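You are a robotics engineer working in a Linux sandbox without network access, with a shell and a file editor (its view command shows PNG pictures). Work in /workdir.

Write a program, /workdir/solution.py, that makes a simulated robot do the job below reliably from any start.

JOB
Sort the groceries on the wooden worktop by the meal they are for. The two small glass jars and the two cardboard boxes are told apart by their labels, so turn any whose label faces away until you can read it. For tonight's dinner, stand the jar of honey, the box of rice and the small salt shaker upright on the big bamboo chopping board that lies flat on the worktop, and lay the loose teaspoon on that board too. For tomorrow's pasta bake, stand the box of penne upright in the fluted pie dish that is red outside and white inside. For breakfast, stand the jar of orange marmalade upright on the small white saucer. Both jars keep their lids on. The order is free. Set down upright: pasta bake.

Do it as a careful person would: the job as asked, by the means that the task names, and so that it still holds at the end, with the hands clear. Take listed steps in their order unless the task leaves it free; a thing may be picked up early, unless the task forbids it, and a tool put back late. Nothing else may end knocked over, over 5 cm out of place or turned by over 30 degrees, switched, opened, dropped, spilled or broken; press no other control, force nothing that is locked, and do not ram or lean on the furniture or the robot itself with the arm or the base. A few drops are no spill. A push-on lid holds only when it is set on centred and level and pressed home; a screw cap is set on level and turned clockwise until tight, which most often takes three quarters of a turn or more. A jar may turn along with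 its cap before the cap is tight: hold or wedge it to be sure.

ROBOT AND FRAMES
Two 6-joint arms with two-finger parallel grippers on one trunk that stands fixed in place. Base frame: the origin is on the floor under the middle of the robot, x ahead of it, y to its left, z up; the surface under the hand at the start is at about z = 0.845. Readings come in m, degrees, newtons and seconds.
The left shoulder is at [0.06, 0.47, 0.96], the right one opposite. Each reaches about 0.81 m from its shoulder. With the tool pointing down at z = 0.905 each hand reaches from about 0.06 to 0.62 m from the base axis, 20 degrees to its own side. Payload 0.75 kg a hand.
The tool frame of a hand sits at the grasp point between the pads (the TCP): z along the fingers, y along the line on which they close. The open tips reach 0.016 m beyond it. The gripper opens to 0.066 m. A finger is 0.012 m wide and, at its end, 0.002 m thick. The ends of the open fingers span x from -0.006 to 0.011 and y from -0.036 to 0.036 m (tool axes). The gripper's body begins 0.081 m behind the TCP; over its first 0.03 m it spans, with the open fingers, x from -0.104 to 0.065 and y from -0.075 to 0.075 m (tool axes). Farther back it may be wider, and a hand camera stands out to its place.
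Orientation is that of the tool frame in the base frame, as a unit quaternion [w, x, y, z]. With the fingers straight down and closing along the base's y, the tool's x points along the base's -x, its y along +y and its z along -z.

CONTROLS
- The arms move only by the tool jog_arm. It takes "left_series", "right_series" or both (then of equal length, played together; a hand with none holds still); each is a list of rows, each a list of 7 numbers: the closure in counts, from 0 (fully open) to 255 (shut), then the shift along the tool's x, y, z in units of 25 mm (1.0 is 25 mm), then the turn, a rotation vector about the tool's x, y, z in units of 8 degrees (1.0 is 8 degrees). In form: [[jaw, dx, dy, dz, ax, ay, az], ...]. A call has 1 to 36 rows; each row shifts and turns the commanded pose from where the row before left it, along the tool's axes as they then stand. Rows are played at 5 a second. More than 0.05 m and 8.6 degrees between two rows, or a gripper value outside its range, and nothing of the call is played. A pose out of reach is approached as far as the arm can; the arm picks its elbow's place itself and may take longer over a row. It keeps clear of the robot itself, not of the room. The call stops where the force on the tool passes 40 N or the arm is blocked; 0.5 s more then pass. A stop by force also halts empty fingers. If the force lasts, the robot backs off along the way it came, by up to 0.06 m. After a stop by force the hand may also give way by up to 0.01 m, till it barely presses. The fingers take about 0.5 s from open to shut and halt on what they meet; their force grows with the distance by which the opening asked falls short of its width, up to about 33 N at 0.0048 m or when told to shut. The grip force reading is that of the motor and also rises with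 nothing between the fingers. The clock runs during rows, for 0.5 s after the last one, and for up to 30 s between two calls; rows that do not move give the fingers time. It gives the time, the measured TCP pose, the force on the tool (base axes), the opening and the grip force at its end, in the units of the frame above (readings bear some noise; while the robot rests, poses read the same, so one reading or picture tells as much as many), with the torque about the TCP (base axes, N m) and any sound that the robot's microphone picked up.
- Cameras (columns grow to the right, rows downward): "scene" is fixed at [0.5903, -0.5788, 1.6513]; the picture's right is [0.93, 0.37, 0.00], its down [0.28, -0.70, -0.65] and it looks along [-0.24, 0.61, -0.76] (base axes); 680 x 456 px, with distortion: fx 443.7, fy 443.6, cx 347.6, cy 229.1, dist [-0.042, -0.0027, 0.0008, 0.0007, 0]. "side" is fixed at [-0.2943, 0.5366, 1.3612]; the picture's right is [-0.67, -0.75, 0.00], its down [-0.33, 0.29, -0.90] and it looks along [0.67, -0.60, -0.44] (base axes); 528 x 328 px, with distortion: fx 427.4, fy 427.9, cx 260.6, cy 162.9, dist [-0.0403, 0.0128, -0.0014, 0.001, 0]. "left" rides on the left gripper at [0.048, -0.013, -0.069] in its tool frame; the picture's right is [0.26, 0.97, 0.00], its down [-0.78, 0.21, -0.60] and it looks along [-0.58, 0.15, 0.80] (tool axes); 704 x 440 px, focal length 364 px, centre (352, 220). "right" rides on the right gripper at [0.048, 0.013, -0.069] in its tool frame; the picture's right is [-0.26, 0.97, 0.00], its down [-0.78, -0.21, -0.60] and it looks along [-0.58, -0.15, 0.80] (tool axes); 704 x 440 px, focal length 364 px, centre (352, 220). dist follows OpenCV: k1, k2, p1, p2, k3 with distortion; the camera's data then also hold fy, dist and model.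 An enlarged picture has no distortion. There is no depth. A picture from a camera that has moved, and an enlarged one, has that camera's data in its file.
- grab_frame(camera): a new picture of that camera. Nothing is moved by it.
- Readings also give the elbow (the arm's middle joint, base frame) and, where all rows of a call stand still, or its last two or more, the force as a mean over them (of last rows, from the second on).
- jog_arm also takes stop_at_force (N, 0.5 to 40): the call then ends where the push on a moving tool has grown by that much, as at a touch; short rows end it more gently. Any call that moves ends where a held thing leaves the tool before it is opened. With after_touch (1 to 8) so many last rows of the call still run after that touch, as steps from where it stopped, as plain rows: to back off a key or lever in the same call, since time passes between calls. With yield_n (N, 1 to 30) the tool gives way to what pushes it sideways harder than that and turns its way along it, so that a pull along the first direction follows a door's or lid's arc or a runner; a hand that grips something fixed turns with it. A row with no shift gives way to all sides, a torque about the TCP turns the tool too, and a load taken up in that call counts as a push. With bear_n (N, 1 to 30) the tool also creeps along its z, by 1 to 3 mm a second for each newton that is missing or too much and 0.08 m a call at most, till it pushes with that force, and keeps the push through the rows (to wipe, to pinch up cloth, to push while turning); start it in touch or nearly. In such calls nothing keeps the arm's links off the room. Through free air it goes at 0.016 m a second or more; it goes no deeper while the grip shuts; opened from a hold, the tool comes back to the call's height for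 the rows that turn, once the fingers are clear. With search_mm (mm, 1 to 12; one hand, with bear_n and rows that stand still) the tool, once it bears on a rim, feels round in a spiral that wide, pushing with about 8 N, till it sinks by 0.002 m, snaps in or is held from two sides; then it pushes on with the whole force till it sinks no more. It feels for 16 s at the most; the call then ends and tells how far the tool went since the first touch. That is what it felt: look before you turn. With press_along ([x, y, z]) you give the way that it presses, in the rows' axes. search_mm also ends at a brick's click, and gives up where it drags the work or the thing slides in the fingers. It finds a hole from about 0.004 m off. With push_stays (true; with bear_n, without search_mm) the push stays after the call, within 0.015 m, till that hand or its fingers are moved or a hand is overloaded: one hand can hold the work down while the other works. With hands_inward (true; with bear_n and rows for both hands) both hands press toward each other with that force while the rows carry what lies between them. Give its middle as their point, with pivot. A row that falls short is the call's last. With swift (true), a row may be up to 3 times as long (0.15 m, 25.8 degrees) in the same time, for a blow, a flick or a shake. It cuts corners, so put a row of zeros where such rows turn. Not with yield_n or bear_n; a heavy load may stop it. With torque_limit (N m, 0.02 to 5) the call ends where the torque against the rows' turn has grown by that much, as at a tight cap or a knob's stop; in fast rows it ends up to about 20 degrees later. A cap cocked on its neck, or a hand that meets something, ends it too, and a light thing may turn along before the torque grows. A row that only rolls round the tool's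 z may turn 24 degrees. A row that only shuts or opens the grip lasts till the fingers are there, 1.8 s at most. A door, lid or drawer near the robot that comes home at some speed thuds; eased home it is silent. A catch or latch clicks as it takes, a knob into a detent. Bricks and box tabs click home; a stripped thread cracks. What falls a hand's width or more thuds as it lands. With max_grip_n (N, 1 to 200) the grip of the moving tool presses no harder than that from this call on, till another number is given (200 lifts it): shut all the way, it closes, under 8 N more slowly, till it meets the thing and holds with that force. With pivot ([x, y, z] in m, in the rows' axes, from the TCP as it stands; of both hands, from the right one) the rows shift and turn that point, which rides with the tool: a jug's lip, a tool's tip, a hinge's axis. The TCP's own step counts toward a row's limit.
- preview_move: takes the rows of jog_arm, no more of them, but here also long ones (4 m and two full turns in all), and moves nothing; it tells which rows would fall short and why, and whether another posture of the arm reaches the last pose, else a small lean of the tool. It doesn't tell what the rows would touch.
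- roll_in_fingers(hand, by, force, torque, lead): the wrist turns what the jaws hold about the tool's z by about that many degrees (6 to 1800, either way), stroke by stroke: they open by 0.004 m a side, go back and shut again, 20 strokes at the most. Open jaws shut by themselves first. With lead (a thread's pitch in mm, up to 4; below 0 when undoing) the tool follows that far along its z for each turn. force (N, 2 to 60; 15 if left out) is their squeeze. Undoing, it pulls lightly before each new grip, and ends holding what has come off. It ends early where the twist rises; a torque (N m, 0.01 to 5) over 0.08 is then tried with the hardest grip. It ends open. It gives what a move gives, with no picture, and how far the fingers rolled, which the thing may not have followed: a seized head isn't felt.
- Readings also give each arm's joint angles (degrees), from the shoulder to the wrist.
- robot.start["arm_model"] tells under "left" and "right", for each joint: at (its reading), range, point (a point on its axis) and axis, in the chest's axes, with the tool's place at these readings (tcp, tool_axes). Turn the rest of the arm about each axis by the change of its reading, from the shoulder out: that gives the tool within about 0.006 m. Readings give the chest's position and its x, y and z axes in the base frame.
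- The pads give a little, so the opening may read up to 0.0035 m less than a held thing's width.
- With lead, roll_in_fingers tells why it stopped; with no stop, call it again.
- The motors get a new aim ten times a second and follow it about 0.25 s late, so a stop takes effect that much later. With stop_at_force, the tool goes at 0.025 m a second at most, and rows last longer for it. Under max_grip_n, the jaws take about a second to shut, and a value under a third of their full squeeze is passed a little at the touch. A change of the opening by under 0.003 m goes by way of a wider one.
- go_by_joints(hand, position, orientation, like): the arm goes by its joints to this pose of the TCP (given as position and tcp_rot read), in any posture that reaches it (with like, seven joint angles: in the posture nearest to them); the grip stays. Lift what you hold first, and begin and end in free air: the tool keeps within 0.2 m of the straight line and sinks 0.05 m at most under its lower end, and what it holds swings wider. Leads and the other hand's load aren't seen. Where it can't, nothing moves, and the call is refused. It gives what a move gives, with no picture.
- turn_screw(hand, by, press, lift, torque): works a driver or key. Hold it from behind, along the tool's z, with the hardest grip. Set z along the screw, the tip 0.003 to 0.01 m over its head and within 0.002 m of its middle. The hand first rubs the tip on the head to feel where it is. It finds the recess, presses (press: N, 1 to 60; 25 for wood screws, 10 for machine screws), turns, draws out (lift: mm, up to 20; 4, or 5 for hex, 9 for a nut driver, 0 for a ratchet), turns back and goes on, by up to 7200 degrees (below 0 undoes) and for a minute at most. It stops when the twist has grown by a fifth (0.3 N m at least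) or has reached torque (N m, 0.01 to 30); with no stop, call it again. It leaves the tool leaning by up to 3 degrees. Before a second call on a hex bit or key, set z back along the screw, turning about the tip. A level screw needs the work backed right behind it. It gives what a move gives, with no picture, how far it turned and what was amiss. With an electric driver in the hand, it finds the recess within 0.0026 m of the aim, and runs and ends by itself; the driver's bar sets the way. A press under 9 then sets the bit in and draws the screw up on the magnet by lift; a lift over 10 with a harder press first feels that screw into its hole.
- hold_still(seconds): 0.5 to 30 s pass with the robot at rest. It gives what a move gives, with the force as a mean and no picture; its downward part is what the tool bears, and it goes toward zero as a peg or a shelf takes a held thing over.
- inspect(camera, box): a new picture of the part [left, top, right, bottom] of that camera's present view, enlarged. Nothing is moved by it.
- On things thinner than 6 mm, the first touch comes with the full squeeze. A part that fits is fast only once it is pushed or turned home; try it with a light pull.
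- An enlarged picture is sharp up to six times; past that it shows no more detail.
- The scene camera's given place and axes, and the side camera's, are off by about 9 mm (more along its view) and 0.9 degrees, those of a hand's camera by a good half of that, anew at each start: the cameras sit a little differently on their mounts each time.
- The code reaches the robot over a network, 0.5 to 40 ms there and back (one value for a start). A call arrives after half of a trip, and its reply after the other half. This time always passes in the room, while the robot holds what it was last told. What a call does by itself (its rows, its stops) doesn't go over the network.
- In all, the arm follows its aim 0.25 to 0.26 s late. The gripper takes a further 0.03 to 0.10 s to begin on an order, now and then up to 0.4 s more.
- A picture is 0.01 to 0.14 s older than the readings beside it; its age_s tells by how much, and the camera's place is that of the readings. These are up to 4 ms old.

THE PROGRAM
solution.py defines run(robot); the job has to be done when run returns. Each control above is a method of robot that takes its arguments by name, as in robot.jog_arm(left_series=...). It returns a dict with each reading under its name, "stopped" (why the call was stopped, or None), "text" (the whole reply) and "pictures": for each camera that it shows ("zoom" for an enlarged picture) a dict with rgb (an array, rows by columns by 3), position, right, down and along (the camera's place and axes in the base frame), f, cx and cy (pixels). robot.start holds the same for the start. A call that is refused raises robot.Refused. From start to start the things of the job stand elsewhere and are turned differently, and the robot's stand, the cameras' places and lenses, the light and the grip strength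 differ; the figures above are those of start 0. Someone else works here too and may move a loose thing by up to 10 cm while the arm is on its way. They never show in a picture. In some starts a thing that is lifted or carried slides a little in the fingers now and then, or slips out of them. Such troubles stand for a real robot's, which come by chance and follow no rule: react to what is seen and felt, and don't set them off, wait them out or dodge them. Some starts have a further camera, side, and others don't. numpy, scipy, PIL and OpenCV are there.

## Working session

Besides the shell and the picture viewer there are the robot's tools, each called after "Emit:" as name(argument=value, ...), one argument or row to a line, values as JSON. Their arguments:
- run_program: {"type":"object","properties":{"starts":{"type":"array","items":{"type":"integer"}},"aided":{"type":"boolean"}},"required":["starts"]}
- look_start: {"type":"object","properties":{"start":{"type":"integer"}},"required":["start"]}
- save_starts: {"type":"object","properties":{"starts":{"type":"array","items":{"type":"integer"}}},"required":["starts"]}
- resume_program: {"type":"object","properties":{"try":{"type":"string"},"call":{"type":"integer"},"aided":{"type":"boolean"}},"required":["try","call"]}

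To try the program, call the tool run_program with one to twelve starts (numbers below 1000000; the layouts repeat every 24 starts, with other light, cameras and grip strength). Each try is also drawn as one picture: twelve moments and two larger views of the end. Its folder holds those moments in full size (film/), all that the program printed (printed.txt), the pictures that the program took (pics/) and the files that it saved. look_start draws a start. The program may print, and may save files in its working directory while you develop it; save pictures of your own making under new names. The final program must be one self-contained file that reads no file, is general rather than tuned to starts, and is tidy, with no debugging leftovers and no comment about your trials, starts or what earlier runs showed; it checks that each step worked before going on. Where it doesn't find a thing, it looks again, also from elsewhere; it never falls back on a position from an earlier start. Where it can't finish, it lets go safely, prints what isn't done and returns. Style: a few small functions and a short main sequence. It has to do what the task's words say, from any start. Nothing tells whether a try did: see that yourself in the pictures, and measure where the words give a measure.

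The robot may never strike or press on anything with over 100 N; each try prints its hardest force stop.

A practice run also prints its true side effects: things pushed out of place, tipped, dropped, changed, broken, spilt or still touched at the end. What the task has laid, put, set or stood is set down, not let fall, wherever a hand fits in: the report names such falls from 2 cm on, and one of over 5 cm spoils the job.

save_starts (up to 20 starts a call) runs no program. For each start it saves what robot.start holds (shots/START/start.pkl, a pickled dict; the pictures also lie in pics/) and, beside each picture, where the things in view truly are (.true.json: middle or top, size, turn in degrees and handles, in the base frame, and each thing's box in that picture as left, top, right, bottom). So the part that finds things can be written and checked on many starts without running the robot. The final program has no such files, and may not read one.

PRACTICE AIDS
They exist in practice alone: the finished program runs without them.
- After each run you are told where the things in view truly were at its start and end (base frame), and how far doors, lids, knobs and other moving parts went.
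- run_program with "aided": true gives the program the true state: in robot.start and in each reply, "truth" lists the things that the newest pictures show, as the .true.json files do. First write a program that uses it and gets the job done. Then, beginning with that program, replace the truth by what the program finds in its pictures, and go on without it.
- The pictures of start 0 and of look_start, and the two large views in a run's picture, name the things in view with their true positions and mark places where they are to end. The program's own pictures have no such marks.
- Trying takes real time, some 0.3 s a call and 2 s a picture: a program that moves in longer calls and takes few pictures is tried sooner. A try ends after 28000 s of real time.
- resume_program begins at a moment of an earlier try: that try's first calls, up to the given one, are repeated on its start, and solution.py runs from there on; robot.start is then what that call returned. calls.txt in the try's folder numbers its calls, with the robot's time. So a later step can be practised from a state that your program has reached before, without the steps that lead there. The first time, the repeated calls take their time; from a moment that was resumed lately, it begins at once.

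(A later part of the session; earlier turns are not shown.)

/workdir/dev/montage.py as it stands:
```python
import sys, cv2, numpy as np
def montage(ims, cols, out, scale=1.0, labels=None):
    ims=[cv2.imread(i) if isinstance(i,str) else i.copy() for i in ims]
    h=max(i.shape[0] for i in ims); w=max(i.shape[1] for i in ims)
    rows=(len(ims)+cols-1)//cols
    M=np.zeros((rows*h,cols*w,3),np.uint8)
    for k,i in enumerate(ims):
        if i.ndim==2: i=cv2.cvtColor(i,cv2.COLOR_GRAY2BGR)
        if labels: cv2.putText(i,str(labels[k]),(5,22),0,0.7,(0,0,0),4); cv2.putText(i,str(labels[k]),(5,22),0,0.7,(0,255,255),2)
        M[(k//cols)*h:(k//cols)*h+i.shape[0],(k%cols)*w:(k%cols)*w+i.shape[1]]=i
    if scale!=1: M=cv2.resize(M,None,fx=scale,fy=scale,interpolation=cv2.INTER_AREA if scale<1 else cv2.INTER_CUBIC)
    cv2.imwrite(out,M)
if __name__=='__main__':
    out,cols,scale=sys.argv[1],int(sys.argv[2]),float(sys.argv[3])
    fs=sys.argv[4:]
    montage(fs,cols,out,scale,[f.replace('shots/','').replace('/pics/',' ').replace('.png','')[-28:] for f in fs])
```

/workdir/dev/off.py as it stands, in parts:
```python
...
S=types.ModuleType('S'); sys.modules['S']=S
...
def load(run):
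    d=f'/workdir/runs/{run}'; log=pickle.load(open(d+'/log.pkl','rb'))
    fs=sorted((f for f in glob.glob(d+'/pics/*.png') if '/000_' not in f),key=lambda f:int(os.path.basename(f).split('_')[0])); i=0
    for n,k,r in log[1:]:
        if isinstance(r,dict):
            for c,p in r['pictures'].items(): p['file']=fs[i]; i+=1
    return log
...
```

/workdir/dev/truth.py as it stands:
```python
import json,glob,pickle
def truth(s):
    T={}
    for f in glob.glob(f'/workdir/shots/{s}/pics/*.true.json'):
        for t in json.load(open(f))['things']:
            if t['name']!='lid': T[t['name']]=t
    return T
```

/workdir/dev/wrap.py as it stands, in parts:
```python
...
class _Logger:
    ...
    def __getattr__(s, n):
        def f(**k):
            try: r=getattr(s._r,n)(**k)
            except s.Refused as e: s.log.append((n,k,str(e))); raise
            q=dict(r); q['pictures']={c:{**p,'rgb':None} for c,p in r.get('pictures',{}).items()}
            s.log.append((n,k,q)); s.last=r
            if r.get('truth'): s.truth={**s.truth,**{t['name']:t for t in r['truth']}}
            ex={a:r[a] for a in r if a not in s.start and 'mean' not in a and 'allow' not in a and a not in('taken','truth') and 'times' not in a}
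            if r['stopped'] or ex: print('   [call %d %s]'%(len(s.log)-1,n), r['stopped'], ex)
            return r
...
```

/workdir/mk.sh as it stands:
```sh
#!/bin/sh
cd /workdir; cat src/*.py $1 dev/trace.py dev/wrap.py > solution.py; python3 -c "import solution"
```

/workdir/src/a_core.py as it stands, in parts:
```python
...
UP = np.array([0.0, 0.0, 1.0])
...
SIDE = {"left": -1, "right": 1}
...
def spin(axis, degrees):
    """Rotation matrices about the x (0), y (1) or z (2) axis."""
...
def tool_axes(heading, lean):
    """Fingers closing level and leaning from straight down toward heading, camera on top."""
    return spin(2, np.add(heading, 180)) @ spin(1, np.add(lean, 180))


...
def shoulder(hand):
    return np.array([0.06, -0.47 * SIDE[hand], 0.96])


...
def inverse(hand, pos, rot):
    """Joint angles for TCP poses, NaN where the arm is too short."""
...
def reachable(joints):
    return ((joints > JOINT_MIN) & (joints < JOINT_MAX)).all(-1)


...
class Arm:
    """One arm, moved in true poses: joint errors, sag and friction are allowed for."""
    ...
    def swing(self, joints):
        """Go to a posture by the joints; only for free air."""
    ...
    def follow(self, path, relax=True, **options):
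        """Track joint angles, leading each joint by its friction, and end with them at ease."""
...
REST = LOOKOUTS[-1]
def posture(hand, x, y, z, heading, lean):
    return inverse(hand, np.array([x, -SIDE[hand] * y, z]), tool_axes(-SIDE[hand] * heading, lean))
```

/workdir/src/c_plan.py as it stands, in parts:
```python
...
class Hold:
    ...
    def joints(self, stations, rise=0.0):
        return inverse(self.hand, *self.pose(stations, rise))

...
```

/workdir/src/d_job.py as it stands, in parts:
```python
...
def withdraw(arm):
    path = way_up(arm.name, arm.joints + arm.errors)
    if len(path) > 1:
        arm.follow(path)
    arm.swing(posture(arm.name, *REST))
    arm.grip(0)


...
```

```bash
cd /workdir; sed -i "s/a not in('taken','truth')/a not in('taken','truth','stops so far')/" dev/wrap.py; grep -v "None {'stops so far': '1, the hardest at 40 N'}" runs/008_start0/printed.txt; cat runs/008_start0/trace.txt | tr -s ' ' | head -130
```

```text
   [call 201 jog_arm] stopped in row 26 (left hand): the force on the tool passed its limit at 40 N (the readings are from after the stop); the commanded pose is now the measured one {'stops so far': '1, the hardest at 40 N', 'stopped in row 26 (left hand)': 'the force on the tool passed its limit at 40 N (the readings are from after the stop); the commanded pose is now the measured one'}
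honey: it left the fingers
real s 570 cpu 96
[1 p0] follow 4 at [0.346 0.235 1.167] off [-1. 0.5 4.9] dq [ 0.1 -0.4 -0.5 -0.1 0.1 -0.1] F [-11. 9. -16.] w 66.1
[3 p0] grip 0 w 66.1 0.1 [0.3424 0.4511 1.3084]
[4 p0] follow 5 at [ 0.275 -0.06 1.174] off [-1.4 -3.4 5.8] dq [-0.1 -1.3 1. 0.1 -0.5 -0.2] F [-4. -4. -6.] w 66.2
[6 p0] grip 0 w 66.2 0.0 [ 0.3425 -0.452 1.3082]
[60 p18] FIND 18 penne 0.59 e(1,-1) | rice 0.64 e(-0,-0) | marma 0.54 e(0,0) | honey 0.51 e(0,-1) | pie d 0.79 e(2,-1) | sauce 0.76 e(1,-1) | salt 0.66 e(0,-1) | board 0.53 e(0,-1) | teasp 0.73 e(-0,-0) MISSING []
[60 p18] PLAN penne 4.5 ('right', 50, 92) [ 0.6238 -0.1075 0.853 45. ]
[62 p18] grip 0 w 66.2 0.1 [ 0.4312 -0.117 1.1897]
[63 p18] follow 6 at [ 0.434 -0.114 1.059] off [ 0. -1.1 -0.8] dq [-0.1 -0. 0.1 0. 0.1 -0.2] F [-1. -1. 0.] w 66.2
[65 p19] fit penne 0.32 e(0,0) shift [-0.4 0.9 0. ] 0.6 errs [-0.14 -0.32 0.65 0.69 -0.93 -0.26]
[66 p19] follow 9 at [ 0.434 -0.113 0.999] off [1.1 0. 0.2] dq [-0. 0. -0.1 -0.1 -0.2 0.1] F [7. 3. 2.] w 66.2
[67 p19] grip 255 w 54.5 32.6 [ 0.4348 -0.1126 0.9992]
[68 p19] follow 25 at [ 0.618 -0.114 1.027] off [-1. 1.3 -4.7] dq [ 0.1 0.3 0.2 0.2 0. -0.4] F [-1. 1. -7.] w 54.5
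[69 p19] follow 5 at [ 0.618 -0.114 1.015] off [ 0.4 -0. -4.5] dq [ 0.1 0.4 0. -0.6 -0.1 0.5] F [4. 0. 2.] w 54.5
[70 p19] follow 2 at [ 0.618 -0.114 1.013] off [ 0.7 -0.2 -3.5] dq [ 0.1 0.3 -0. -0.9 -0.2 0.8] F [2. 2. 2.] w 54.5
[71 p19] follow 2 at [ 0.618 -0.114 1.011] off [ 0.7 0.4 -2.5] dq [ 0.1 0.3 -0.3 -0.8 0. 0.9] F [3. 0. 2.] w 54.5
[72 p19] follow 2 at [ 0.618 -0.114 1.009] off [ 1. 0.2 -2.5] dq [ 0.1 0.3 -0.2 -0.8 -0.1 0.8] F [8. 4. 5.] w 54.5
[73 p19] follow 2 at [ 0.618 -0.114 1.007] off [ 1.4 0.6 -0.8] dq [ 0.1 0.3 -0.3 -0.7 -0.2 0.5] F [9. 4. 7.] w 54.5
[74 p19] follow 2 at [ 0.618 -0.114 1.005] off [1.7 0.7 1.2] dq [ 0.1 0.2 -0.4 -0.6 -0.3 0.6] F [9. 4. 8.] w 54.5
[75 p19] follow 2 at [ 0.618 -0.114 1.003] off [2.4 1.2 3.1] dq [ 0.1 0.1 -0.5 -0.5 -0.5 0.6] F [12. 6. 5.] w 54.5
[76 p19] follow 2 at [ 0.62 -0.112 1.006] off [-0. 0.4 0. ] dq [ 0.1 0. -0. -0.1 -0. 0.2] F [11. 5. 2.] w 54.5
[77 p19] grip 0 w 65.8 0.1 [ 0.6199 -0.1119 1.0062]
[78 p19] follow 12 at [ 0.62 -0.112 1.066] off [ 1. -0.2 4.4] dq [-0. -0. -0.6 -0.2 0.1 0. ] F [-3. -2. -5.] w 65.8
[79 p19] grip 0 w 65.8 0.0 [ 0.6208 -0.1123 1.0707]
[80 p19] follow 5 at [ 0.606 -0.12 1.178] off [ 2.3 -0.3 -7.8] dq [-0.2 0.3 0.7 0.3 -0.3 -0.1] F [26. 14. 13.] w 65.8
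[82 p19] grip 0 w 65.8 0.1 [ 0.3434 -0.4519 1.3094]
[100 p25] FIND 6 rice 0.65 e(-0,-0) | marma 0.55 e(0,0) | honey 0.55 e(-0,-5) | pie d 0.68 e(1,-0) | sauce 0.78 e(1,-1) | salt 0.67 e(0,-1) | board 0.51 e(-0,-1) | teasp 0.79 e(0,-0) MISSING ['penne']
[100 p25] PLAN rice 3.1 ('left', 50, -76) [ 0.6495 0.2197 0.863 -60. ]
[102 p25] grip 0 w 66.1 0.1 [0.3317 0.3427 1.1721]
[103 p25] follow 6 at [0.334 0.342 1.042] off [-0.6 -0.2 0.4] dq [ 0.2 -0.3 0. -0.3 -0.2 0.3] F [3. 1. 2.] w 66.1
[105 p26] fit rice 0.32 e(-0,-1) shift [ 0.2 -0.6 0. ] -0.6 errs [-1.05 -0.04 0.27 2.59 0.04 -2.32]
[106 p26] follow 2 at [0.334 0.342 1.042] off [-0.3 -1.4 -0.6] dq [ 0.2 0.1 0.2 0.3 -0.1 -0.1] F [ 1. -2. -1.] w 66.1
[108 p27] fit rice 0.33 e(0,-1) shift [0.2 0. 0. ] 0.2 errs [-1.03 0.02 0.21 2.54 0.08 -2.35]
[109 p27] follow 9 at [0.334 0.342 0.982] off [0.3 1.1 0.8] dq [-0.3 0.1 -0.2 -0.1 0.4 -0. ] F [-2. -1. -2.] w 66.1
[110 p27] grip 255 w 47.1 32.7 [0.3342 0.3426 0.9829]
[111 p27] follow 31 at [0.645 0.227 1.02 ] off [ 2. -0.4 -6.9] dq [ 0.1 1. -1. -1. 0.4 0.6] F [-1. 1. -6.] w 47.1
[112 p27] follow 5 at [0.645 0.227 1.008] off [ 1.2 -0.7 -7.7] dq [-0. 0.7 0.3 0.7 -0.4 -0. ] F [17. -3. 5.] w 47.1
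[113 p27] follow 2 at [0.645 0.227 1.006] off [ 1.4 -0.8 -5.7] dq [-0. 0.7 0.1 0.8 -0.3 0.2] F [18. -3. 6.] w 47.1
[114 p27] follow 2 at [0.645 0.227 1.004] off [ 2. -1.1 -3.8] dq [-0.1 0.6 -0. 1.1 -0.4 -0. ] F [17. -2. 6.] w 47.1
[115 p27] follow 2 at [0.645 0.227 1.002] off [ 2. -1.1 -1.9] dq [-0.1 0.5 -0.2 1.2 -0.3 -0. ] F [22. -4. 9.] w 47.1
[116 p27] follow 2 at [0.647 0.226 1. ] off [-0.1 0. 0.2] dq [-0. -0. 0.1 0.3 -0.1 -0.3] F [-11. 2. -6.] w 47.1
[117 p27] grip 0 w 66.0 0.1 [0.6467 0.2261 1.0004]
[118 p27] follow 12 at [0.647 0.226 1.06 ] off [-0.4 0.1 -3.5] dq [ 0. -0.2 1. 0.2 -0.6 -0.2] F [-14. 2. -10.] w 66.0
[119 p27] grip 0 w 66.0 0.0 [0.6464 0.2266 1.0574]
[120 p27] follow 6 at [0.622 0.232 1.188] off [-2.1 1.8 3.5] dq [-0.3 -0.6 0.4 0.6 0.1 -0.7] F [18. -4. 9.] w 66.0
[122 p27] grip 0 w 66.0 0.1 [0.3439 0.4514 1.3103]
[140 p33] FIND 6 rice 0.66 e(1,-0) | marma 0.55 e(0,-0) | honey 0.50 e(-1,-3) | pie d 0.69 e(1,-1) | sauce 0.77 e(1,-1) | salt 0.68 e(0,-1) | board 0.52 e(-1,-1) | teasp 0.78 e(0,0) MISSING ['penne']
[140 p33] PLAN marmalade 2.1 ('right', 0, 0) [ 0.2725 -0.07 0.853 0. ]
[142 p33] grip 0 w 65.8 0.0 [ 0.288 -0.2447 1.1783]
[143 p33] follow 9 at [ 0.289 -0.242 0.976] off [ 1.8 -1. 1.5] dq [-0.3 0. -0.3 -0. 0.3 -0.3] F [ 0. -1. -0.] w 65.8
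[145 p34] fit marma 0.45 e(2,-0) shift [ 1.5 -0.2 0. ] 0.0 errs [-0.33 -0.26 0.47 0.53 -0.75 -0.02]
[146 p34] follow 2 at [ 0.291 -0.242 0.976] off [-0.5 -0.6 -0.4] dq [ 0. -0.1 0.2 -0.1 -0.1 0.2] F [-3. -4. -3.] w 65.8
[148 p35] fit marma 0.45 e(2,-0) shift [0. 0. 0.] 0.0 errs [-0.32 -0.26 0.47 0.47 -0.75 -0.02]
[149 p35] follow 9 at [ 0.291 -0.242 0.951] off [-0.4 -0. -0.7] dq [ 0.1 0. 0.1 -0.1 -0.1 0.3] F [1. 1. 1.] w 65.8
[150 p35] grip 255 w 60.1 33.1 [ 0.2903 -0.2424 0.9504]
[151 p35] follow 20 at [ 0.268 -0.07 0.979] off [-2.7 0.2 -2. ] dq [ 0.3 0.3 -0.1 -0. 0.4 0.3] F [ -6. -11. -12.] w 60.1
[152 p35] follow 5 at [ 0.269 -0.07 0.967] off [-0.9 -0.4 -2.3] dq [ 0.1 0.1 0.3 -0.1 -0.2 0.2] F [-0. 1. 1.] w 60.1
[153 p35] follow 2 at [ 0.269 -0.07 0.965] off [-0.8 -0. -2.4] dq [ 0.1 0.2 0.2 -0.1 -0.2 0.2] F [0. 1. 2.] w 60.1
[154 p35] follow 2 at [ 0.269 -0.07 0.963] off [-0.9 -0.4 -2.2] dq [ 0.1 0.1 0.3 -0.1 -0.2 0.2] F [-0. 2. 1.] w 60.1
[155 p35] follow 2 at [ 0.268 -0.07 0.961] off [-0.5 -0. -2.5] dq [ 0.1 0.3 0. -0. 0.1 0.1] F [-0. 0. 2.] w 60.1
[156 p35] follow 2 at [ 0.268 -0.07 0.959] off [-0.3 0.1 -1.9] dq [ 0. 0.3 -0. 0. 0. 0.1] F [0. 2. 2.] w 60.1
[157 p35] follow 2 at [ 0.269 -0.07 0.957] off [-0.1 0.3 -0.5] dq [ 0.1 0.2 -0.2 -0.1 0.2 0.1] F [2. 3. 6.] w 60.1
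[158 p35] follow 2 at [ 0.269 -0.07 0.955] off [0. 0.4 1.4] dq [ 0. 0.1 -0.4 -0. 0.4 0.1] F [ 3. 6. 12.] w 60.1
[159 p35] follow 2 at [ 0.269 -0.07 0.953] off [0.1 0.4 3.3] dq [ 0. -0.1 -0.5 -0.1 0.6 -0. ] F [ 2. 9. 16.] w 60.1
[160 p35] follow 2 at [ 0.269 -0.07 0.956] off [-0.2 -0.2 0.1] dq [-0. -0.1 0.2 0.1 -0.1 -0. ] F [-2. -5. -5.] w 60.1
[161 p35] grip 0 w 66.2 0.0 [ 0.2684 -0.0699 0.9562]
[162 p35] follow 6 at [ 0.268 -0.07 0.981] off [ 0.8 1. -3.7] dq [-0. 0.5 -0.1 0. -0.2 -0.1] F [ 8. 15. 3.] w 66.2
[163 p35] grip 0 w 66.2 0.0 [ 0.2693 -0.0691 0.9774]
[164 p35] follow 9 at [ 0.262 -0.084 1.166] off [ 0.3 0.8 -1.6] dq [ 0. 0.1 0.2 -0.1 -0.2 -0. ] F [4. 8. 4.] w 66.2
[166 p35] grip 0 w 66.2 0.0 [ 0.3422 -0.4512 1.3085]
[184 p41] FIND 6 rice 0.66 e(1,-0) | marma 0.43 e(73,287) | honey 0.50 e(-78,-291) | pie d 0.69 e(1,-0) | sauce 0.78 e(1,-1) | salt 0.66 e(0,-1) | board 0.51 e(-1,-1) | teasp 0.79 e(0,-0) MISSING ['penne']
[184 p41] PLAN honey 3.1 ('left', 30, -15) [0.5438 0.2772 0.863 0. ]
[186 p41] grip 0 w 66.0 0.1 [ 0.2546 -0.0333 1.1763]
[187 p41] follow 9 at [ 0.261 -0.07 0.974] off [ 0.2 0. -3.9] dq [ 0.1 0.4 0.1 -0.5 -0. 0.2] F [-0. -0. 0.] w 66.0
[189 p42] fit honey 0.34 e(-75,-290) shift [2.4 0.9 0. ] 0.0 errs [-0.96 -0.15 0.18 2.45 0.01 -1.8 ]
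[190 p42] follow 2 at [ 0.264 -0.07 0.974] off [-2.6 -1.4 -1.9] dq [ 0.2 0.2 -0.2 0.4 -0. -0.1] F [-3. 10. -6.] w 66.0
[192 p43] fit honey 0.32 e(-75,-290) shift [-0.1 0. 0. ] 0.0 errs [-0.89 -0.17 0.2 2.37 0.03 -1.77]
[193 p43] follow 2 at [ 0.263 -0.07 0.974] off [ 0. 0.3 -2.6] dq [-0.1 0.2 0. 0.2 0.1 -0.2] F [ 4. -25. 4.] w 66.0
[195 p44] fit honey 0.34 e(-74,-290) shift [1.3 0.6 0. ] 0.0 errs [-0.86 -0.18 0.21 2.29 0. -1.72]
[196 p44] follow 2 at [ 0.265 -0.069 0.974] off [ 0.3 0.2 -1.7] dq [-0.1 0.1 0. 0.2 -0. -0.2] F [ 0. -8. -2.] w 66.0
[198 p45] fit honey 0.33 e(-74,-289) shift [0. 0.4 0. ] 0.0 errs [-0.86 -0.2 0.25 2.27 -0. -1.75]
[199 p45] follow 9 at [ 0.265 -0.069 0.949] off [-0.1 1.2 3.3] dq [ 0. -0.6 0.6 -0.2 -0.2 0.1] F [-1. 8. -4.] w 66.0
[200 p45] grip 255 w 58.7 32.9 [ 0.2645 -0.0671 0.9524]
[201 p45] follow 40 HALT at [0.536 0.277 0.979] off [ -50.4 -200.9 -14.3] dq [ 22.3 17.3 -25.2 -4.4 14.1 13.8] F [-16. 20. -9.] w 58.8
[202 p45] grip 0 w 66.3 0.0 [0.485 0.0729 0.9662]
[203 p45] follow 9 at [0.471 0.09 1.165] off [-3.2 2. 16.5] dq [ 0.2 -1.1 -0.9 -0.1 -0. 0.3] F [-12. 15. -17.] w 66.3
[205 p45] grip 0 w 66.3 0.1 [0.3433 0.4517 1.3093]
[223 p51] FIND 6 rice 0.66 e(1,-0) | marma 0.43 e(-100,207) | pie d 0.69 e(1,-1) | sauce 0.78 e(1,-1) | salt 0.67 e(0,-1) | board 0.52 e(-1,-1) | teasp 0.78 e(0,-0) MISSING ['penne', 'honey']
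[223 p51] PLAN salt 1.9 ('left', 15, 0) [0.5441 0.1546 0.863 0. ]
[225 p51] grip 0 w 66.3 0.0 [0.3236 0.0815 1.1742]
[226 p51] follow 10 at [0.335 0.059 0.957] off [ 0.6 -0.4 1.9] dq [-0. 0. -0.4 -0. 0.3 -0. ] F [ 4. -9. 4.] w 66.3
[228 p52] fit salt 0.42 e(0,-1) shift [0. 0.6 0. ] 0.0 errs [-0.96 -0.21 0.3 2.4 -0.16 -1.9 ]
[229 p52] follow 2 at [0.335 0.059 0.957] off [ 0.5 0.9 -1.2] dq [-0.1 -0. 0.3 0. -0.2 0.1] F [-2. 6. -4.] w 66.3
[231 p53] fit salt 0.43 e(0,-1) shift [ 0. -0.6 0. ] 0.0 errs [-0.92 -0.18 0.33 2.42 -0.17 -1.92]
[232 p53] follow 2 at [0.335 0.059 0.957] off [ 0. 1.2 -1.1] dq [-0. -0.1 0.4 -0.1 -0.2 -0.2] F [-4. 10. -5.] w 66.3
[234 p54] fit salt 0.43 e(0,-1) shift [-0.1 0.5 0. ] 0.0 errs [-0.9 -0.23 0.38 2.41 -0.16 -1.83]
[235 p54] follow 9 at [0.335 0.059 0.912] off [ 0.2 -0.9 -1.2] dq [-0. 0.3 -0.3 0.1 0. 0.2] F [-1. 2. -2.] w 66.3
[236 p54] grip 255 w 34.9 32.7 [0.3355 0.0582 0.9106]
[237 p54] follow 23 at [0.538 0.155 0.95 ] off [-0.6 0.4 1.2] dq [-0. -0.1 -0.1 0.1 0.3 -0.4] F [-17. 14. -8.] w 34.9
[238 p54] follow 5 at [0.538 0.155 0.938] off [ 0.5 -0.1 -1.8] dq [ 0. 0.1 0.2 -0.1 -0.4 0.2] F [ 4. -3. 6.] w 34.9
[239 p54] follow 2 at [0.538 0.155 0.936] off [ 0.7 0.1 -1.8] dq [-0. 0.1 0.2 -0.1 -0.3 0.2] F [ 2. -2. 5.] w 34.9
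[240 p54] follow 2 at [0.538 0.155 0.934] off [ 0.9 -0.1 -1.3] dq [ 0. 0.1 0.1 -0.2 -0.4 0.2] F [ 4. -4. 6.] w 34.9
[241 p54] follow 2 at [0.538 0.155 0.932] off [ 1. -0.4 -0.7] dq [-0. 0.2 -0.2 -0.1 -0. 0.2] F [ 4. -4. 6.] w 34.9
[242 p54] follow 2 at [0.538 0.155 0.93 ] off [ 1. -0.4 -0.5] dq [-0. 0.2 -0.3 -0.1 -0. 0.2] F [ 5. -2. 7.] w 34.9
[243 p54] follow 2 at [0.538 0.155 0.928] off [ 1.9 -0.4 1.4] dq [ 0. 0.1 -0.4 -0.3 -0.1 0.1] F [ 15. -13. 15.] w 34.9
[244 p54] follow 2 at [0.538 0.155 0.926] off [ 2.2 -0.6 3.3] dq [ 0. -0. -0.5 -0.4 -0.1 0.4] F [12. -8. 15.] w 34.9
[245 p54] follow 2 at [0.538 0.155 0.924] off [ 2.4 -0.6 5.2] dq [ 0. -0.2 -0.5 -0.3 -0. 0.2] F [ 15. -11. 16.] w 34.9
[246 p54] follow 2 at [0.541 0.154 0.929] off [ 0.4 -0.5 0.2] dq [ 0.1 -0. 0. -0.2 -0.2 0.1] F [-7. 6. -2.] w 34.9
[247 p54] grip 0 w 66.0 0.0 [0.5411 0.1535 0.9293]
[248 p54] follow 9 at [0.541 0.153 0.974] off [-0.2 -0.7 -6.4] dq [ 0. 0.3 0.5 0.2 -0.6 -0.1] F [12. -9. 2.] w 66.0
[249 p54] grip 0 w 66.0 0.0 [0.5408 0.1527 0.968 ]
[250 p54] follow 10 at [0.505 0.179 1.188] off [-1.6 -0.4 -0.1] dq [ 0. -0.2 0.3 0.3 0.1 -0. ] F [ 20. -17. 18.] w 66.0
[252 p54] grip 0 w 66.0 0.1 [0.3427 0.4514 1.3088]
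[270 p60] FIND 6 rice 0.65 e(1,-0) | marma 0.42 e(-100,207) | pie d 0.69 e(1,-0) | sauce 0.77 e(1,-1) | salt 0.31 e(6,-9) | board 0.52 e(-1,-1) | teasp 0.77 e(0,-0) MISSING ['penne', 'honey']
[270 p60] PLAN teaspoon 9.6 ('left', 15, 113) [ 0.4672 0.1948 0.863 -90. ]
[272 p60] grip 120 w 35.1 0.0 [0.2295 0.1575 1.1715]
[273 p60] follow 13 at [0.242 0.134 0.896] off [-2.2 -1.4 -0.6] dq [ 0.3 0.2 -0.1 0.1 0.1 0.3] F [ 0. -0. 0.] w 35.1
[275 p61] fit teasp 0.51 e(0,-1) shift [-0.2 -0.6 0. ] 0.5 errs [-1. -0.15 0.28 2.62 -0.23 -2.17]
[276 p61] follow 2 at [0.241 0.133 0.896] off [ 0. 1. -1.4] dq [-0. 0. 0.2 -0.1 -0.2 0.3] F [ 3. -5. -2.] w 35.1
[278 p62] fit teasp 0.53 e(-0,-1) shift [-0.1 -0.1 0. ] -0.2 errs [-0.98 -0.18 0.25 2.55 -0.17 -2.16]
[279 p62] follow 9 at [0.241 0.133 0.861] off [1.2 0.9 0.9] dq [-0.2 -0. -0.1 -0. 0.3 -0.4] F [ 4. -9. 0.] w 35.1
[280 p62] grip 255 w 5.0 33.1 [0.2425 0.1336 0.8615]
[282 p62] follow 41 at [0.467 0.201 0.899] off [-0.5 1.1 0.1] dq [-0.1 -0.3 0.4 -0. -0.3 -0.2] F [ 2. 0. -0.] w 5.0
[283 p62] follow 5 at [0.467 0.201 0.887] off [ 0.1 -0.2 0.4] dq [-0. -0.1 0.1 0.1 -0.1 0. ] F [ 2. -1. 7.] w 5.0
[284 p62] follow 2 at [0.467 0.201 0.885] off [ 0.3 -0.3 -0.3] dq [-0. 0. 0.1 0.1 -0.2 0. ] F [ 5. -2. 6.] w 5.0
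[285 p62] follow 2 at [0.467 0.201 0.883] off [ 0.5 -0.1 1. ] dq [-0.1 -0.1 -0.1 0.1 0. 0. ] F [ 4. -2. 6.] w 5.0
[286 p62] follow 2 at [0.467 0.201 0.881] off [ 0.4 -0. 1.2] dq [-0. -0.1 -0.1 0.1 0. 0.1] F [ 3. -2. 7.] w 5.0
[287 p62] follow 2 at [0.467 0.201 0.879] off [ 0.9 -0.6 1.6] dq [-0.1 -0.1 -0.2 0.2 0.1 -0.2] F [ 3. -2. 9.] w 5.0
[288 p62] follow 2 at [0.467 0.201 0.877] off [ 1.4 -1. 3.5] dq [-0.1 -0.2 -0.3 0.3 0.1 -0.1] F [ 8. -5. 13.] w 5.0
[289 p62] follow 2 at [0.467 0.201 0.875] off [ 2. -1.4 5.5] dq [-0.1 -0.4 -0.4 0.4 0.1 0.1] F [ 9. -3. 16.] w 5.0
[290 p62] follow 2 at [0.467 0.201 0.873] off [ 2.6 -1.7 7.4] dq [-0.1 -0.6 -0.3 0.5 0. -0.2] F [ 7. -2. 16.] w 5.0
```

View /workdir/runs/008_start0/film.png

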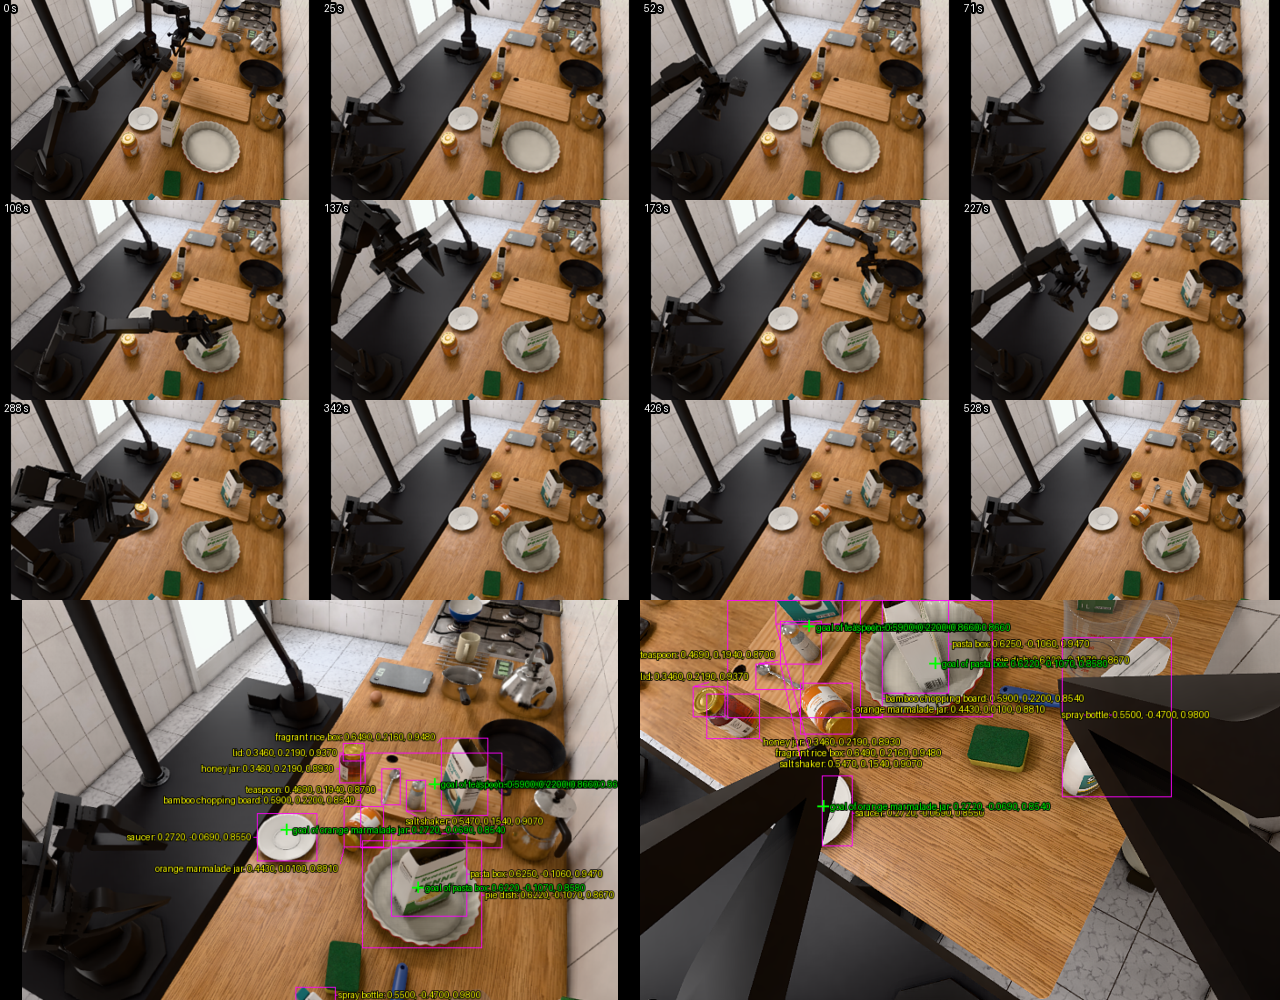

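```bash
cd /workdir/dev; sed -n 198,206p ../runs/008_start0/calls.txt | cut -c1-200; ls ../runs/008_start0/film; python3 - <<'E'
from off import *
log=load('008_start0')
print(log[201][2]['text'][:900])
F=[(np.linalg.norm(r[h+'_ft_force']),i,h,n,r[h+'_joint angles'][3]) for i,(n,k,r) in enumerate(log) if isinstance(r,dict) and 'left_ft_force' in r for h in S.SIDE]
for f in sorted(F)[::-1][:14]: print(f)
E
```

```text
198 318.4 s grab_frame
199 321.3 s jog_arm
200 322.6 s jog_arm
201 328.2 s jog_arm
202 329.5 s jog_arm
203 332.4 s jog_arm
204 336.6 s go_by_joints
205 337.7 s jog_arm
206 341.9 s go_by_joints
00_0s.png
01_25s.png
02_52s.png
03_71s.png
04_106s.png
05_137s.png
06_173s.png
07_227s.png
08_288s.png
09_342s.png
10_426s.png
11_528s.png
time_s: 328.2
left_position: [0.4858, 0.0731, 0.967]
left_tcp_rot: [0.002, 0.964, -0.054, 0.262]
left_ft_force: [-15.5, 20.5, -8.8]
left_ft_torque: [-0.15, -0.22, -0.12]
left_gripper_width: 0.0588
left_grip_force: 32.7
left_joint angles: [50.2, 32.4, 0.0, 65.6, -24.5, 62.3, -128.5]
left_elbow: [0.1955, 0.3066, 1.1779]
right_position: [0.3395, -0.4506, 1.3086]
right_tcp_rot: [-0.159, 0.837, 0.306, 0.424]
right_ft_force: [0.3, -2.7, 3.2]
right_ft_torque: [0.08, 0.07, 0.18]
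right_gripper_width: 0.0662
right_grip_force: 0.0
right_joint angles: [-28.6, -24.4, 0.0, 80.3, 49.4, 95.3, 129.4]
right_elbow: [-0.002, -0.4372, 1.2594]
left joints allow a turn about the tool's z of: [40.0, -300.0]
chest position: [0.0001, -0.0001, 0.9599]
chest axes: [[1.0, 0.0, 0.0], [0.0, 1.0, 0.0], [0.0, 0.0, 1.0]]
stops so far: 1, the hardest at 40 N
stopped in row 26 (left hand): the force on the tool passed its 
(np.float64(32.28002478313795), 80, 'right', 'jog_arm', 39.4)
(np.float64(31.922562553780047), 250, 'left', 'jog_arm', 39.3)
(np.float64(30.582347849699175), 185, 'left', 'go_by_joints', 40.4)
(np.float64(29.165219011692677), 253, 'left', 'go_by_joints', 43.6)
(np.float64(29.009308850780986), 7, 'left', 'go_by_joints', 51.7)
(np.float64(28.59597873827717), 186, 'left', 'jog_arm', 40.4)
(np.float64(28.098754420792392), 206, 'left', 'go_by_joints', 43.8)
(np.float64(27.456511067504554), 25, 'left', 'go_by_joints', 54.0)
(np.float64(27.361469258795296), 8, 'left', 'hold_still', 51.7)
(np.float64(27.359276306218337), 10, 'left', 'go_by_joints', 60.0)
(np.float64(27.316478543179755), 83, 'left', 'go_by_joints', 43.3)
(np.float64(27.258209772470387), 84, 'left', 'hold_still', 43.0)
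(np.float64(27.165051076705158), 201, 'left', 'jog_arm', 65.6)
(np.float64(26.995925618507695), 299, 'left', 'hold_still', 43.6)
```

```bash
cd /workdir; cat > dev/t_force.py <<'E'

def run(robot):
    arms=[Arm(robot,h) for h in SIDE]
    for a in arms: withdraw(a)
    for a in arms:
        out=[]
        for step in (0.005,0.015,0.03):
            s=SIDE[a.name]; d=spin(2,30*s)[:,0]; R=tool_axes(30*s,50)
            path=np.array([inverse(a.name,shoulder(a.name)+r*d+0.17*UP,R) for r in np.arange(.45,.75,step)]); path=path[reachable(path)]
            a.swing(path[0]); ok=a.follow(path,relax=False); out.append('%.3f out %s e%.0f F%.0f'%(step,ok,a.joints[2],np.linalg.norm(a.force)))
            k=abs(path[:,2]-a.joints[2]).argmin(); ok=a.follow(path[k::-1],relax=False); out.append('in %s e%.0f F%.0f |'%(ok,a.joints[2],np.linalg.norm(a.force)))
        print(*out); a.swing(posture(a.name,*REST))
E
sed -i "s/if r\['stopped'\] or ex: print(.*/if r['stopped'] or ex: _p('   STOP', n, r['stopped'] or ex)/" dev/wrap.py; ./mk.sh dev/t_force.py
```

```text
(no output)
```

Emit:
run_program(
  starts=[0,1,2,3],
  aided=true,
)

```text
start 0: the program ran to its end; ended at 10 s after 6 calls; force stops 0; side effects: none; picture: runs/009_start0/film.png
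truly, at the start (base frame, m): honey jar middle [0.346, 0.219, 0.893], turned -96.0 degrees; bamboo chopping board middle [0.59, 0.22, 0.854], turned -90.0 degrees; fragrant rice box middle [0.336, 0.334, 0.93], turned -77.0 degrees; salt shaker middle [0.341, 0.06, 0.889], turned -16.0 degrees; teaspoon middle [0.239, 0.139, 0.852], turned -67.0 degrees; pasta box middle [0.433, -0.104, 0.94], turned 92.0 degrees; pie dish middle [0.622, -0.107, 0.867], turned 179.0 degrees; orange marmalade jar middle [0.293, -0.242, 0.896], turned 141.0 degrees; saucer middle [0.272, -0.069, 0.855], turned -7.0 degrees; lid middle [0.346, 0.219, 0.937], turned -96.0 degrees; lid middle [0.293, -0.242, 0.944], turned 141.0 degrees; sponge middle [0.52, -0.32, 0.861]; egg middle [0.3, 0.61, 0.866], turned -90.0 degrees
truly, at the end (base frame, m): honey jar middle [0.346, 0.219, 0.893], turned -96.0 degrees; bamboo chopping board middle [0.59, 0.22, 0.854], turned -90.0 degrees; fragrant rice box middle [0.336, 0.334, 0.93], turned -77.0 degrees; salt shaker middle [0.341, 0.06, 0.889], turned -16.0 degrees; teaspoon middle [0.239, 0.139, 0.852], turned -67.0 degrees; pasta box middle [0.433, -0.104, 0.94], turned 92.0 degrees; pie dish middle [0.622, -0.107, 0.867], turned 179.0 degrees; orange marmalade jar middle [0.293, -0.242, 0.896], turned 141.0 degrees; saucer middle [0.272, -0.069, 0.855], turned -7.0 degrees; spray bottle trigger middle [0.515, -0.458, 1.07], turned to -0.0 degrees (shut 0.0, open 20.0); lid middle [0.293, -0.242, 0.944], turned 141.0 degrees; spray bottle middle [0.55, -0.47, 0.98], turned -20.0 degrees; lid middle [0.346, 0.219, 0.937], turned -96.0 degrees
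truly, parts that move: spray bottle trigger turns from 0 (shut) to 20 (open) degrees: -0 at the start, -0 to -0 on the way, -0 at the end
Traceback (most recent call last):
  File "solution.py", line 989, in run
    try: _run(L)
         ~~~~^^^
  File "solution.py", line 943, in run
    a.swing(path[0]); ok=a.follow(path,relax=False); out.append('%.3f out %s e%.0f F%.0f'%(step,ok,a.joints[2],np.linalg.norm(a.force)))
            ~~~~^^^
IndexError: index 0 is out of bounds for axis 0 with size 0

real s 7 cpu 0

start 1: the program ran to its end; ended at 10 s after 6 calls; force stops 0; side effects: none; picture: runs/009_start1/film.png
truly, at the start (base frame, m): honey jar middle [0.343, 0.193, 0.893], turned 170.0 degrees; bamboo chopping board middle [0.59, 0.22, 0.854], turned -90.0 degrees; fragrant rice box middle [0.389, 0.41, 0.93], turned -145.0 degrees; salt shaker middle [0.422, 0.065, 0.889], turned 4.0 degrees; teaspoon middle [0.258, 0.261, 0.852], turned 81.0 degrees; pasta box middle [0.42, -0.11, 0.94], turned -90.0 degrees; pie dish middle [0.636, -0.073, 0.867], turned -175.0 degrees; orange marmalade jar middle [0.256, -0.16, 0.896], turned -78.0 degrees; saucer middle [0.3, 0.0, 0.855], turned -90.0 degrees; lid middle [0.343, 0.193, 0.937], turned 170.0 degrees; lid middle [0.256, -0.16, 0.944], turned -78.0 degrees; egg middle [0.3, 0.61, 0.866], turned -90.0 degrees; sponge middle [0.52, -0.32, 0.861]
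truly, at the end (base frame, m): honey jar middle [0.343, 0.193, 0.893], turned 170.0 degrees; bamboo chopping board middle [0.59, 0.22, 0.854], turned -90.0 degrees; fragrant rice box middle [0.389, 0.41, 0.93], turned -145.0 degrees; salt shaker middle [0.422, 0.065, 0.889], turned 4.0 degrees; teaspoon middle [0.258, 0.261, 0.852], turned 81.0 degrees; pasta box middle [0.42, -0.11, 0.94], turned -90.0 degrees; pie dish middle [0.636, -0.073, 0.867], turned -175.0 degrees; orange marmalade jar middle [0.256, -0.16, 0.896], turned -78.0 degrees; saucer middle [0.3, 0.0, 0.855], turned -90.0 degrees; spray bottle trigger middle [0.515, -0.458, 1.07], turned to -0.0 degrees (shut 0.0, open 20.0); spray bottle middle [0.55, -0.47, 0.98], turned -20.0 degrees; lid middle [0.343, 0.193, 0.937], turned 170.0 degrees
truly, parts that move: spray bottle trigger turns from 0 (shut) to 20 (open) degrees: -0 at the start, -0 to -0 on the way, -0 at the end
Traceback (most recent call last):
  File "solution.py", line 989, in run
    try: _run(L)
         ~~~~^^^
  File "solution.py", line 943, in run
    a.swing(path[0]); ok=a.follow(path,relax=False); out.append('%.3f out %s e%.0f F%.0f'%(step,ok,a.joints[2],np.linalg.norm(a.force)))
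            ~~~~^^^
IndexError: index 0 is out of bounds for axis 0 with size 0

real s 8 cpu 0

start 2: the program ran to its end; ended at 10 s after 6 calls; force stops 0; side effects: none; picture: runs/009_start2/film.png
truly, at the start (base frame, m): honey jar middle [0.33, 0.2, 0.893], turned 15.0 degrees; bamboo chopping board middle [0.59, 0.22, 0.854], turned -90.0 degrees; fragrant rice box middle [0.323, 0.305, 0.93], turned 16.0 degrees; salt shaker middle [0.39, 0.0, 0.889], turned -100.0 degrees; teaspoon middle [0.246, 0.18, 0.852], turned -101.0 degrees; pasta box middle [0.426, -0.155, 0.94], turned 97.0 degrees; pie dish middle [0.61, -0.11, 0.867], turned -90.0 degrees; orange marmalade jar middle [0.268, -0.247, 0.896], turned -83.0 degrees; saucer middle [0.266, 0.015, 0.855], turned -4.0 degrees; lid middle [0.33, 0.2, 0.937], turned 15.0 degrees; lid middle [0.268, -0.247, 0.944], turned -83.0 degrees; sponge middle [0.52, -0.32, 0.861]
truly, at the end (base frame, m): honey jar middle [0.33, 0.2, 0.893], turned 15.0 degrees; bamboo chopping board middle [0.59, 0.22, 0.854], turned -90.0 degrees; fragrant rice box middle [0.323, 0.305, 0.93], turned 16.0 degrees; salt shaker middle [0.39, 0.0, 0.889], turned -100.0 degrees; teaspoon middle [0.246, 0.18, 0.852], turned -101.0 degrees; pasta box middle [0.426, -0.155, 0.94], turned 97.0 degrees; pie dish middle [0.61, -0.11, 0.867], turned -90.0 degrees; orange marmalade jar middle [0.268, -0.247, 0.896], turned -83.0 degrees; saucer middle [0.266, 0.015, 0.855], turned -4.0 degrees; spray bottle trigger middle [0.516, -0.457, 1.07], turned to -0.0 degrees (shut 0.0, open 20.0); lid middle [0.268, -0.247, 0.944], turned -83.0 degrees; spray bottle middle [0.55, -0.47, 0.98], turned -20.0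 degrees; lid middle [0.33, 0.2, 0.937], turned 15.0 degrees
truly, parts that move: spray bottle trigger turns from 0 (shut) to 20 (open) degrees: -0 at the start, -0 to -0 on the way, -0 at the end
Traceback (most recent call last):
  File "solution.py", line 989, in run
    try: _run(L)
         ~~~~^^^
  File "solution.py", line 943, in run
    a.swing(path[0]); ok=a.follow(path,relax=False); out.append('%.3f out %s e%.0f F%.0f'%(step,ok,a.joints[2],np.linalg.norm(a.force)))
            ~~~~^^^
IndexError: index 0 is out of bounds for axis 0 with size 0

real s 8 cpu 1

start 3: the program ran to its end; ended at 9 s after 6 calls; force stops 0; side effects: none; picture: runs/009_start3/film.png
truly, at the start (base frame, m): honey jar middle [0.36, 0.2, 0.893], turned -90.0 degrees; bamboo chopping board middle [0.59, 0.22, 0.854], turned -90.0 degrees; fragrant rice box middle [0.309, 0.375, 0.93], turned 48.0 degrees; salt shaker middle [0.356, 0.125, 0.889], turned 66.0 degrees; teaspoon middle [0.236, 0.174, 0.852], turned 87.0 degrees; pasta box middle [0.432, -0.017, 0.94], turned -106.0 degrees; pie dish middle [0.64, -0.11, 0.867], turned -180.0 degrees; orange marmalade jar middle [0.266, -0.167, 0.896], turned -16.0 degrees; saucer middle [0.3, 0.0, 0.855], turned -90.0 degrees; lid middle [0.36, 0.2, 0.937], turned -90.0 degrees; spray bottle trigger middle [0.516, -0.457, 1.07], turned to -0.0 degrees (shut 0.0, open 20.0); spray bottle middle [0.55, -0.47, 0.98], turned -20.0 degrees; lid middle [0.266, -0.167, 0.944], turned -16.0 degrees; egg middle [0.3, 0.61, 0.866], turned -90.0 degrees; sponge middle [0.52, -0.32, 0.861]
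truly, at the end (base frame, m): honey jar middle [0.36, 0.2, 0.893], turned -90.0 degrees; bamboo chopping board middle [0.59, 0.22, 0.854], turned -90.0 degrees; fragrant rice box middle [0.309, 0.375, 0.93], turned 48.0 degrees; salt shaker middle [0.356, 0.125, 0.889], turned 66.0 degrees; teaspoon middle [0.236, 0.174, 0.852], turned 87.0 degrees; pasta box middle [0.432, -0.017, 0.94], turned -106.0 degrees; pie dish middle [0.64, -0.11, 0.867], turned -180.0 degrees; orange marmalade jar middle [0.266, -0.167, 0.896], turned -16.0 degrees; saucer middle [0.3, 0.0, 0.855], turned -90.0 degrees; spray bottle trigger middle [0.516, -0.457, 1.07], turned to -0.0 degrees (shut 0.0, open 20.0); spray bottle middle [0.55, -0.47, 0.98], turned -20.0 degrees; lid middle [0.36, 0.2, 0.937], turned -90.0 degrees
truly, parts that move: spray bottle trigger turns from 0 (shut) to 20 (open) degrees: -0 at the start, -0 to -0 on the way, -0 at the end
Traceback (most recent call last):
  File "solution.py", line 989, in run
    try: _run(L)
         ~~~~^^^
  File "solution.py", line 943, in run
    a.swing(path[0]); ok=a.follow(path,relax=False); out.append('%.3f out %s e%.0f F%.0f'%(step,ok,a.joints[2],np.linalg.norm(a.force)))
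            ~~~~^^^
IndexError: index 0 is out of bounds for axis 0 with size 0

real s 7 cpu 0
```

```bash
cd /workdir; sed -i 's/R=tool_axes(30\*s,50)/R=tool_axes(5*s,50)/' dev/t_force.py; ./mk.sh dev/t_force.py
```

```text
(no output)
```

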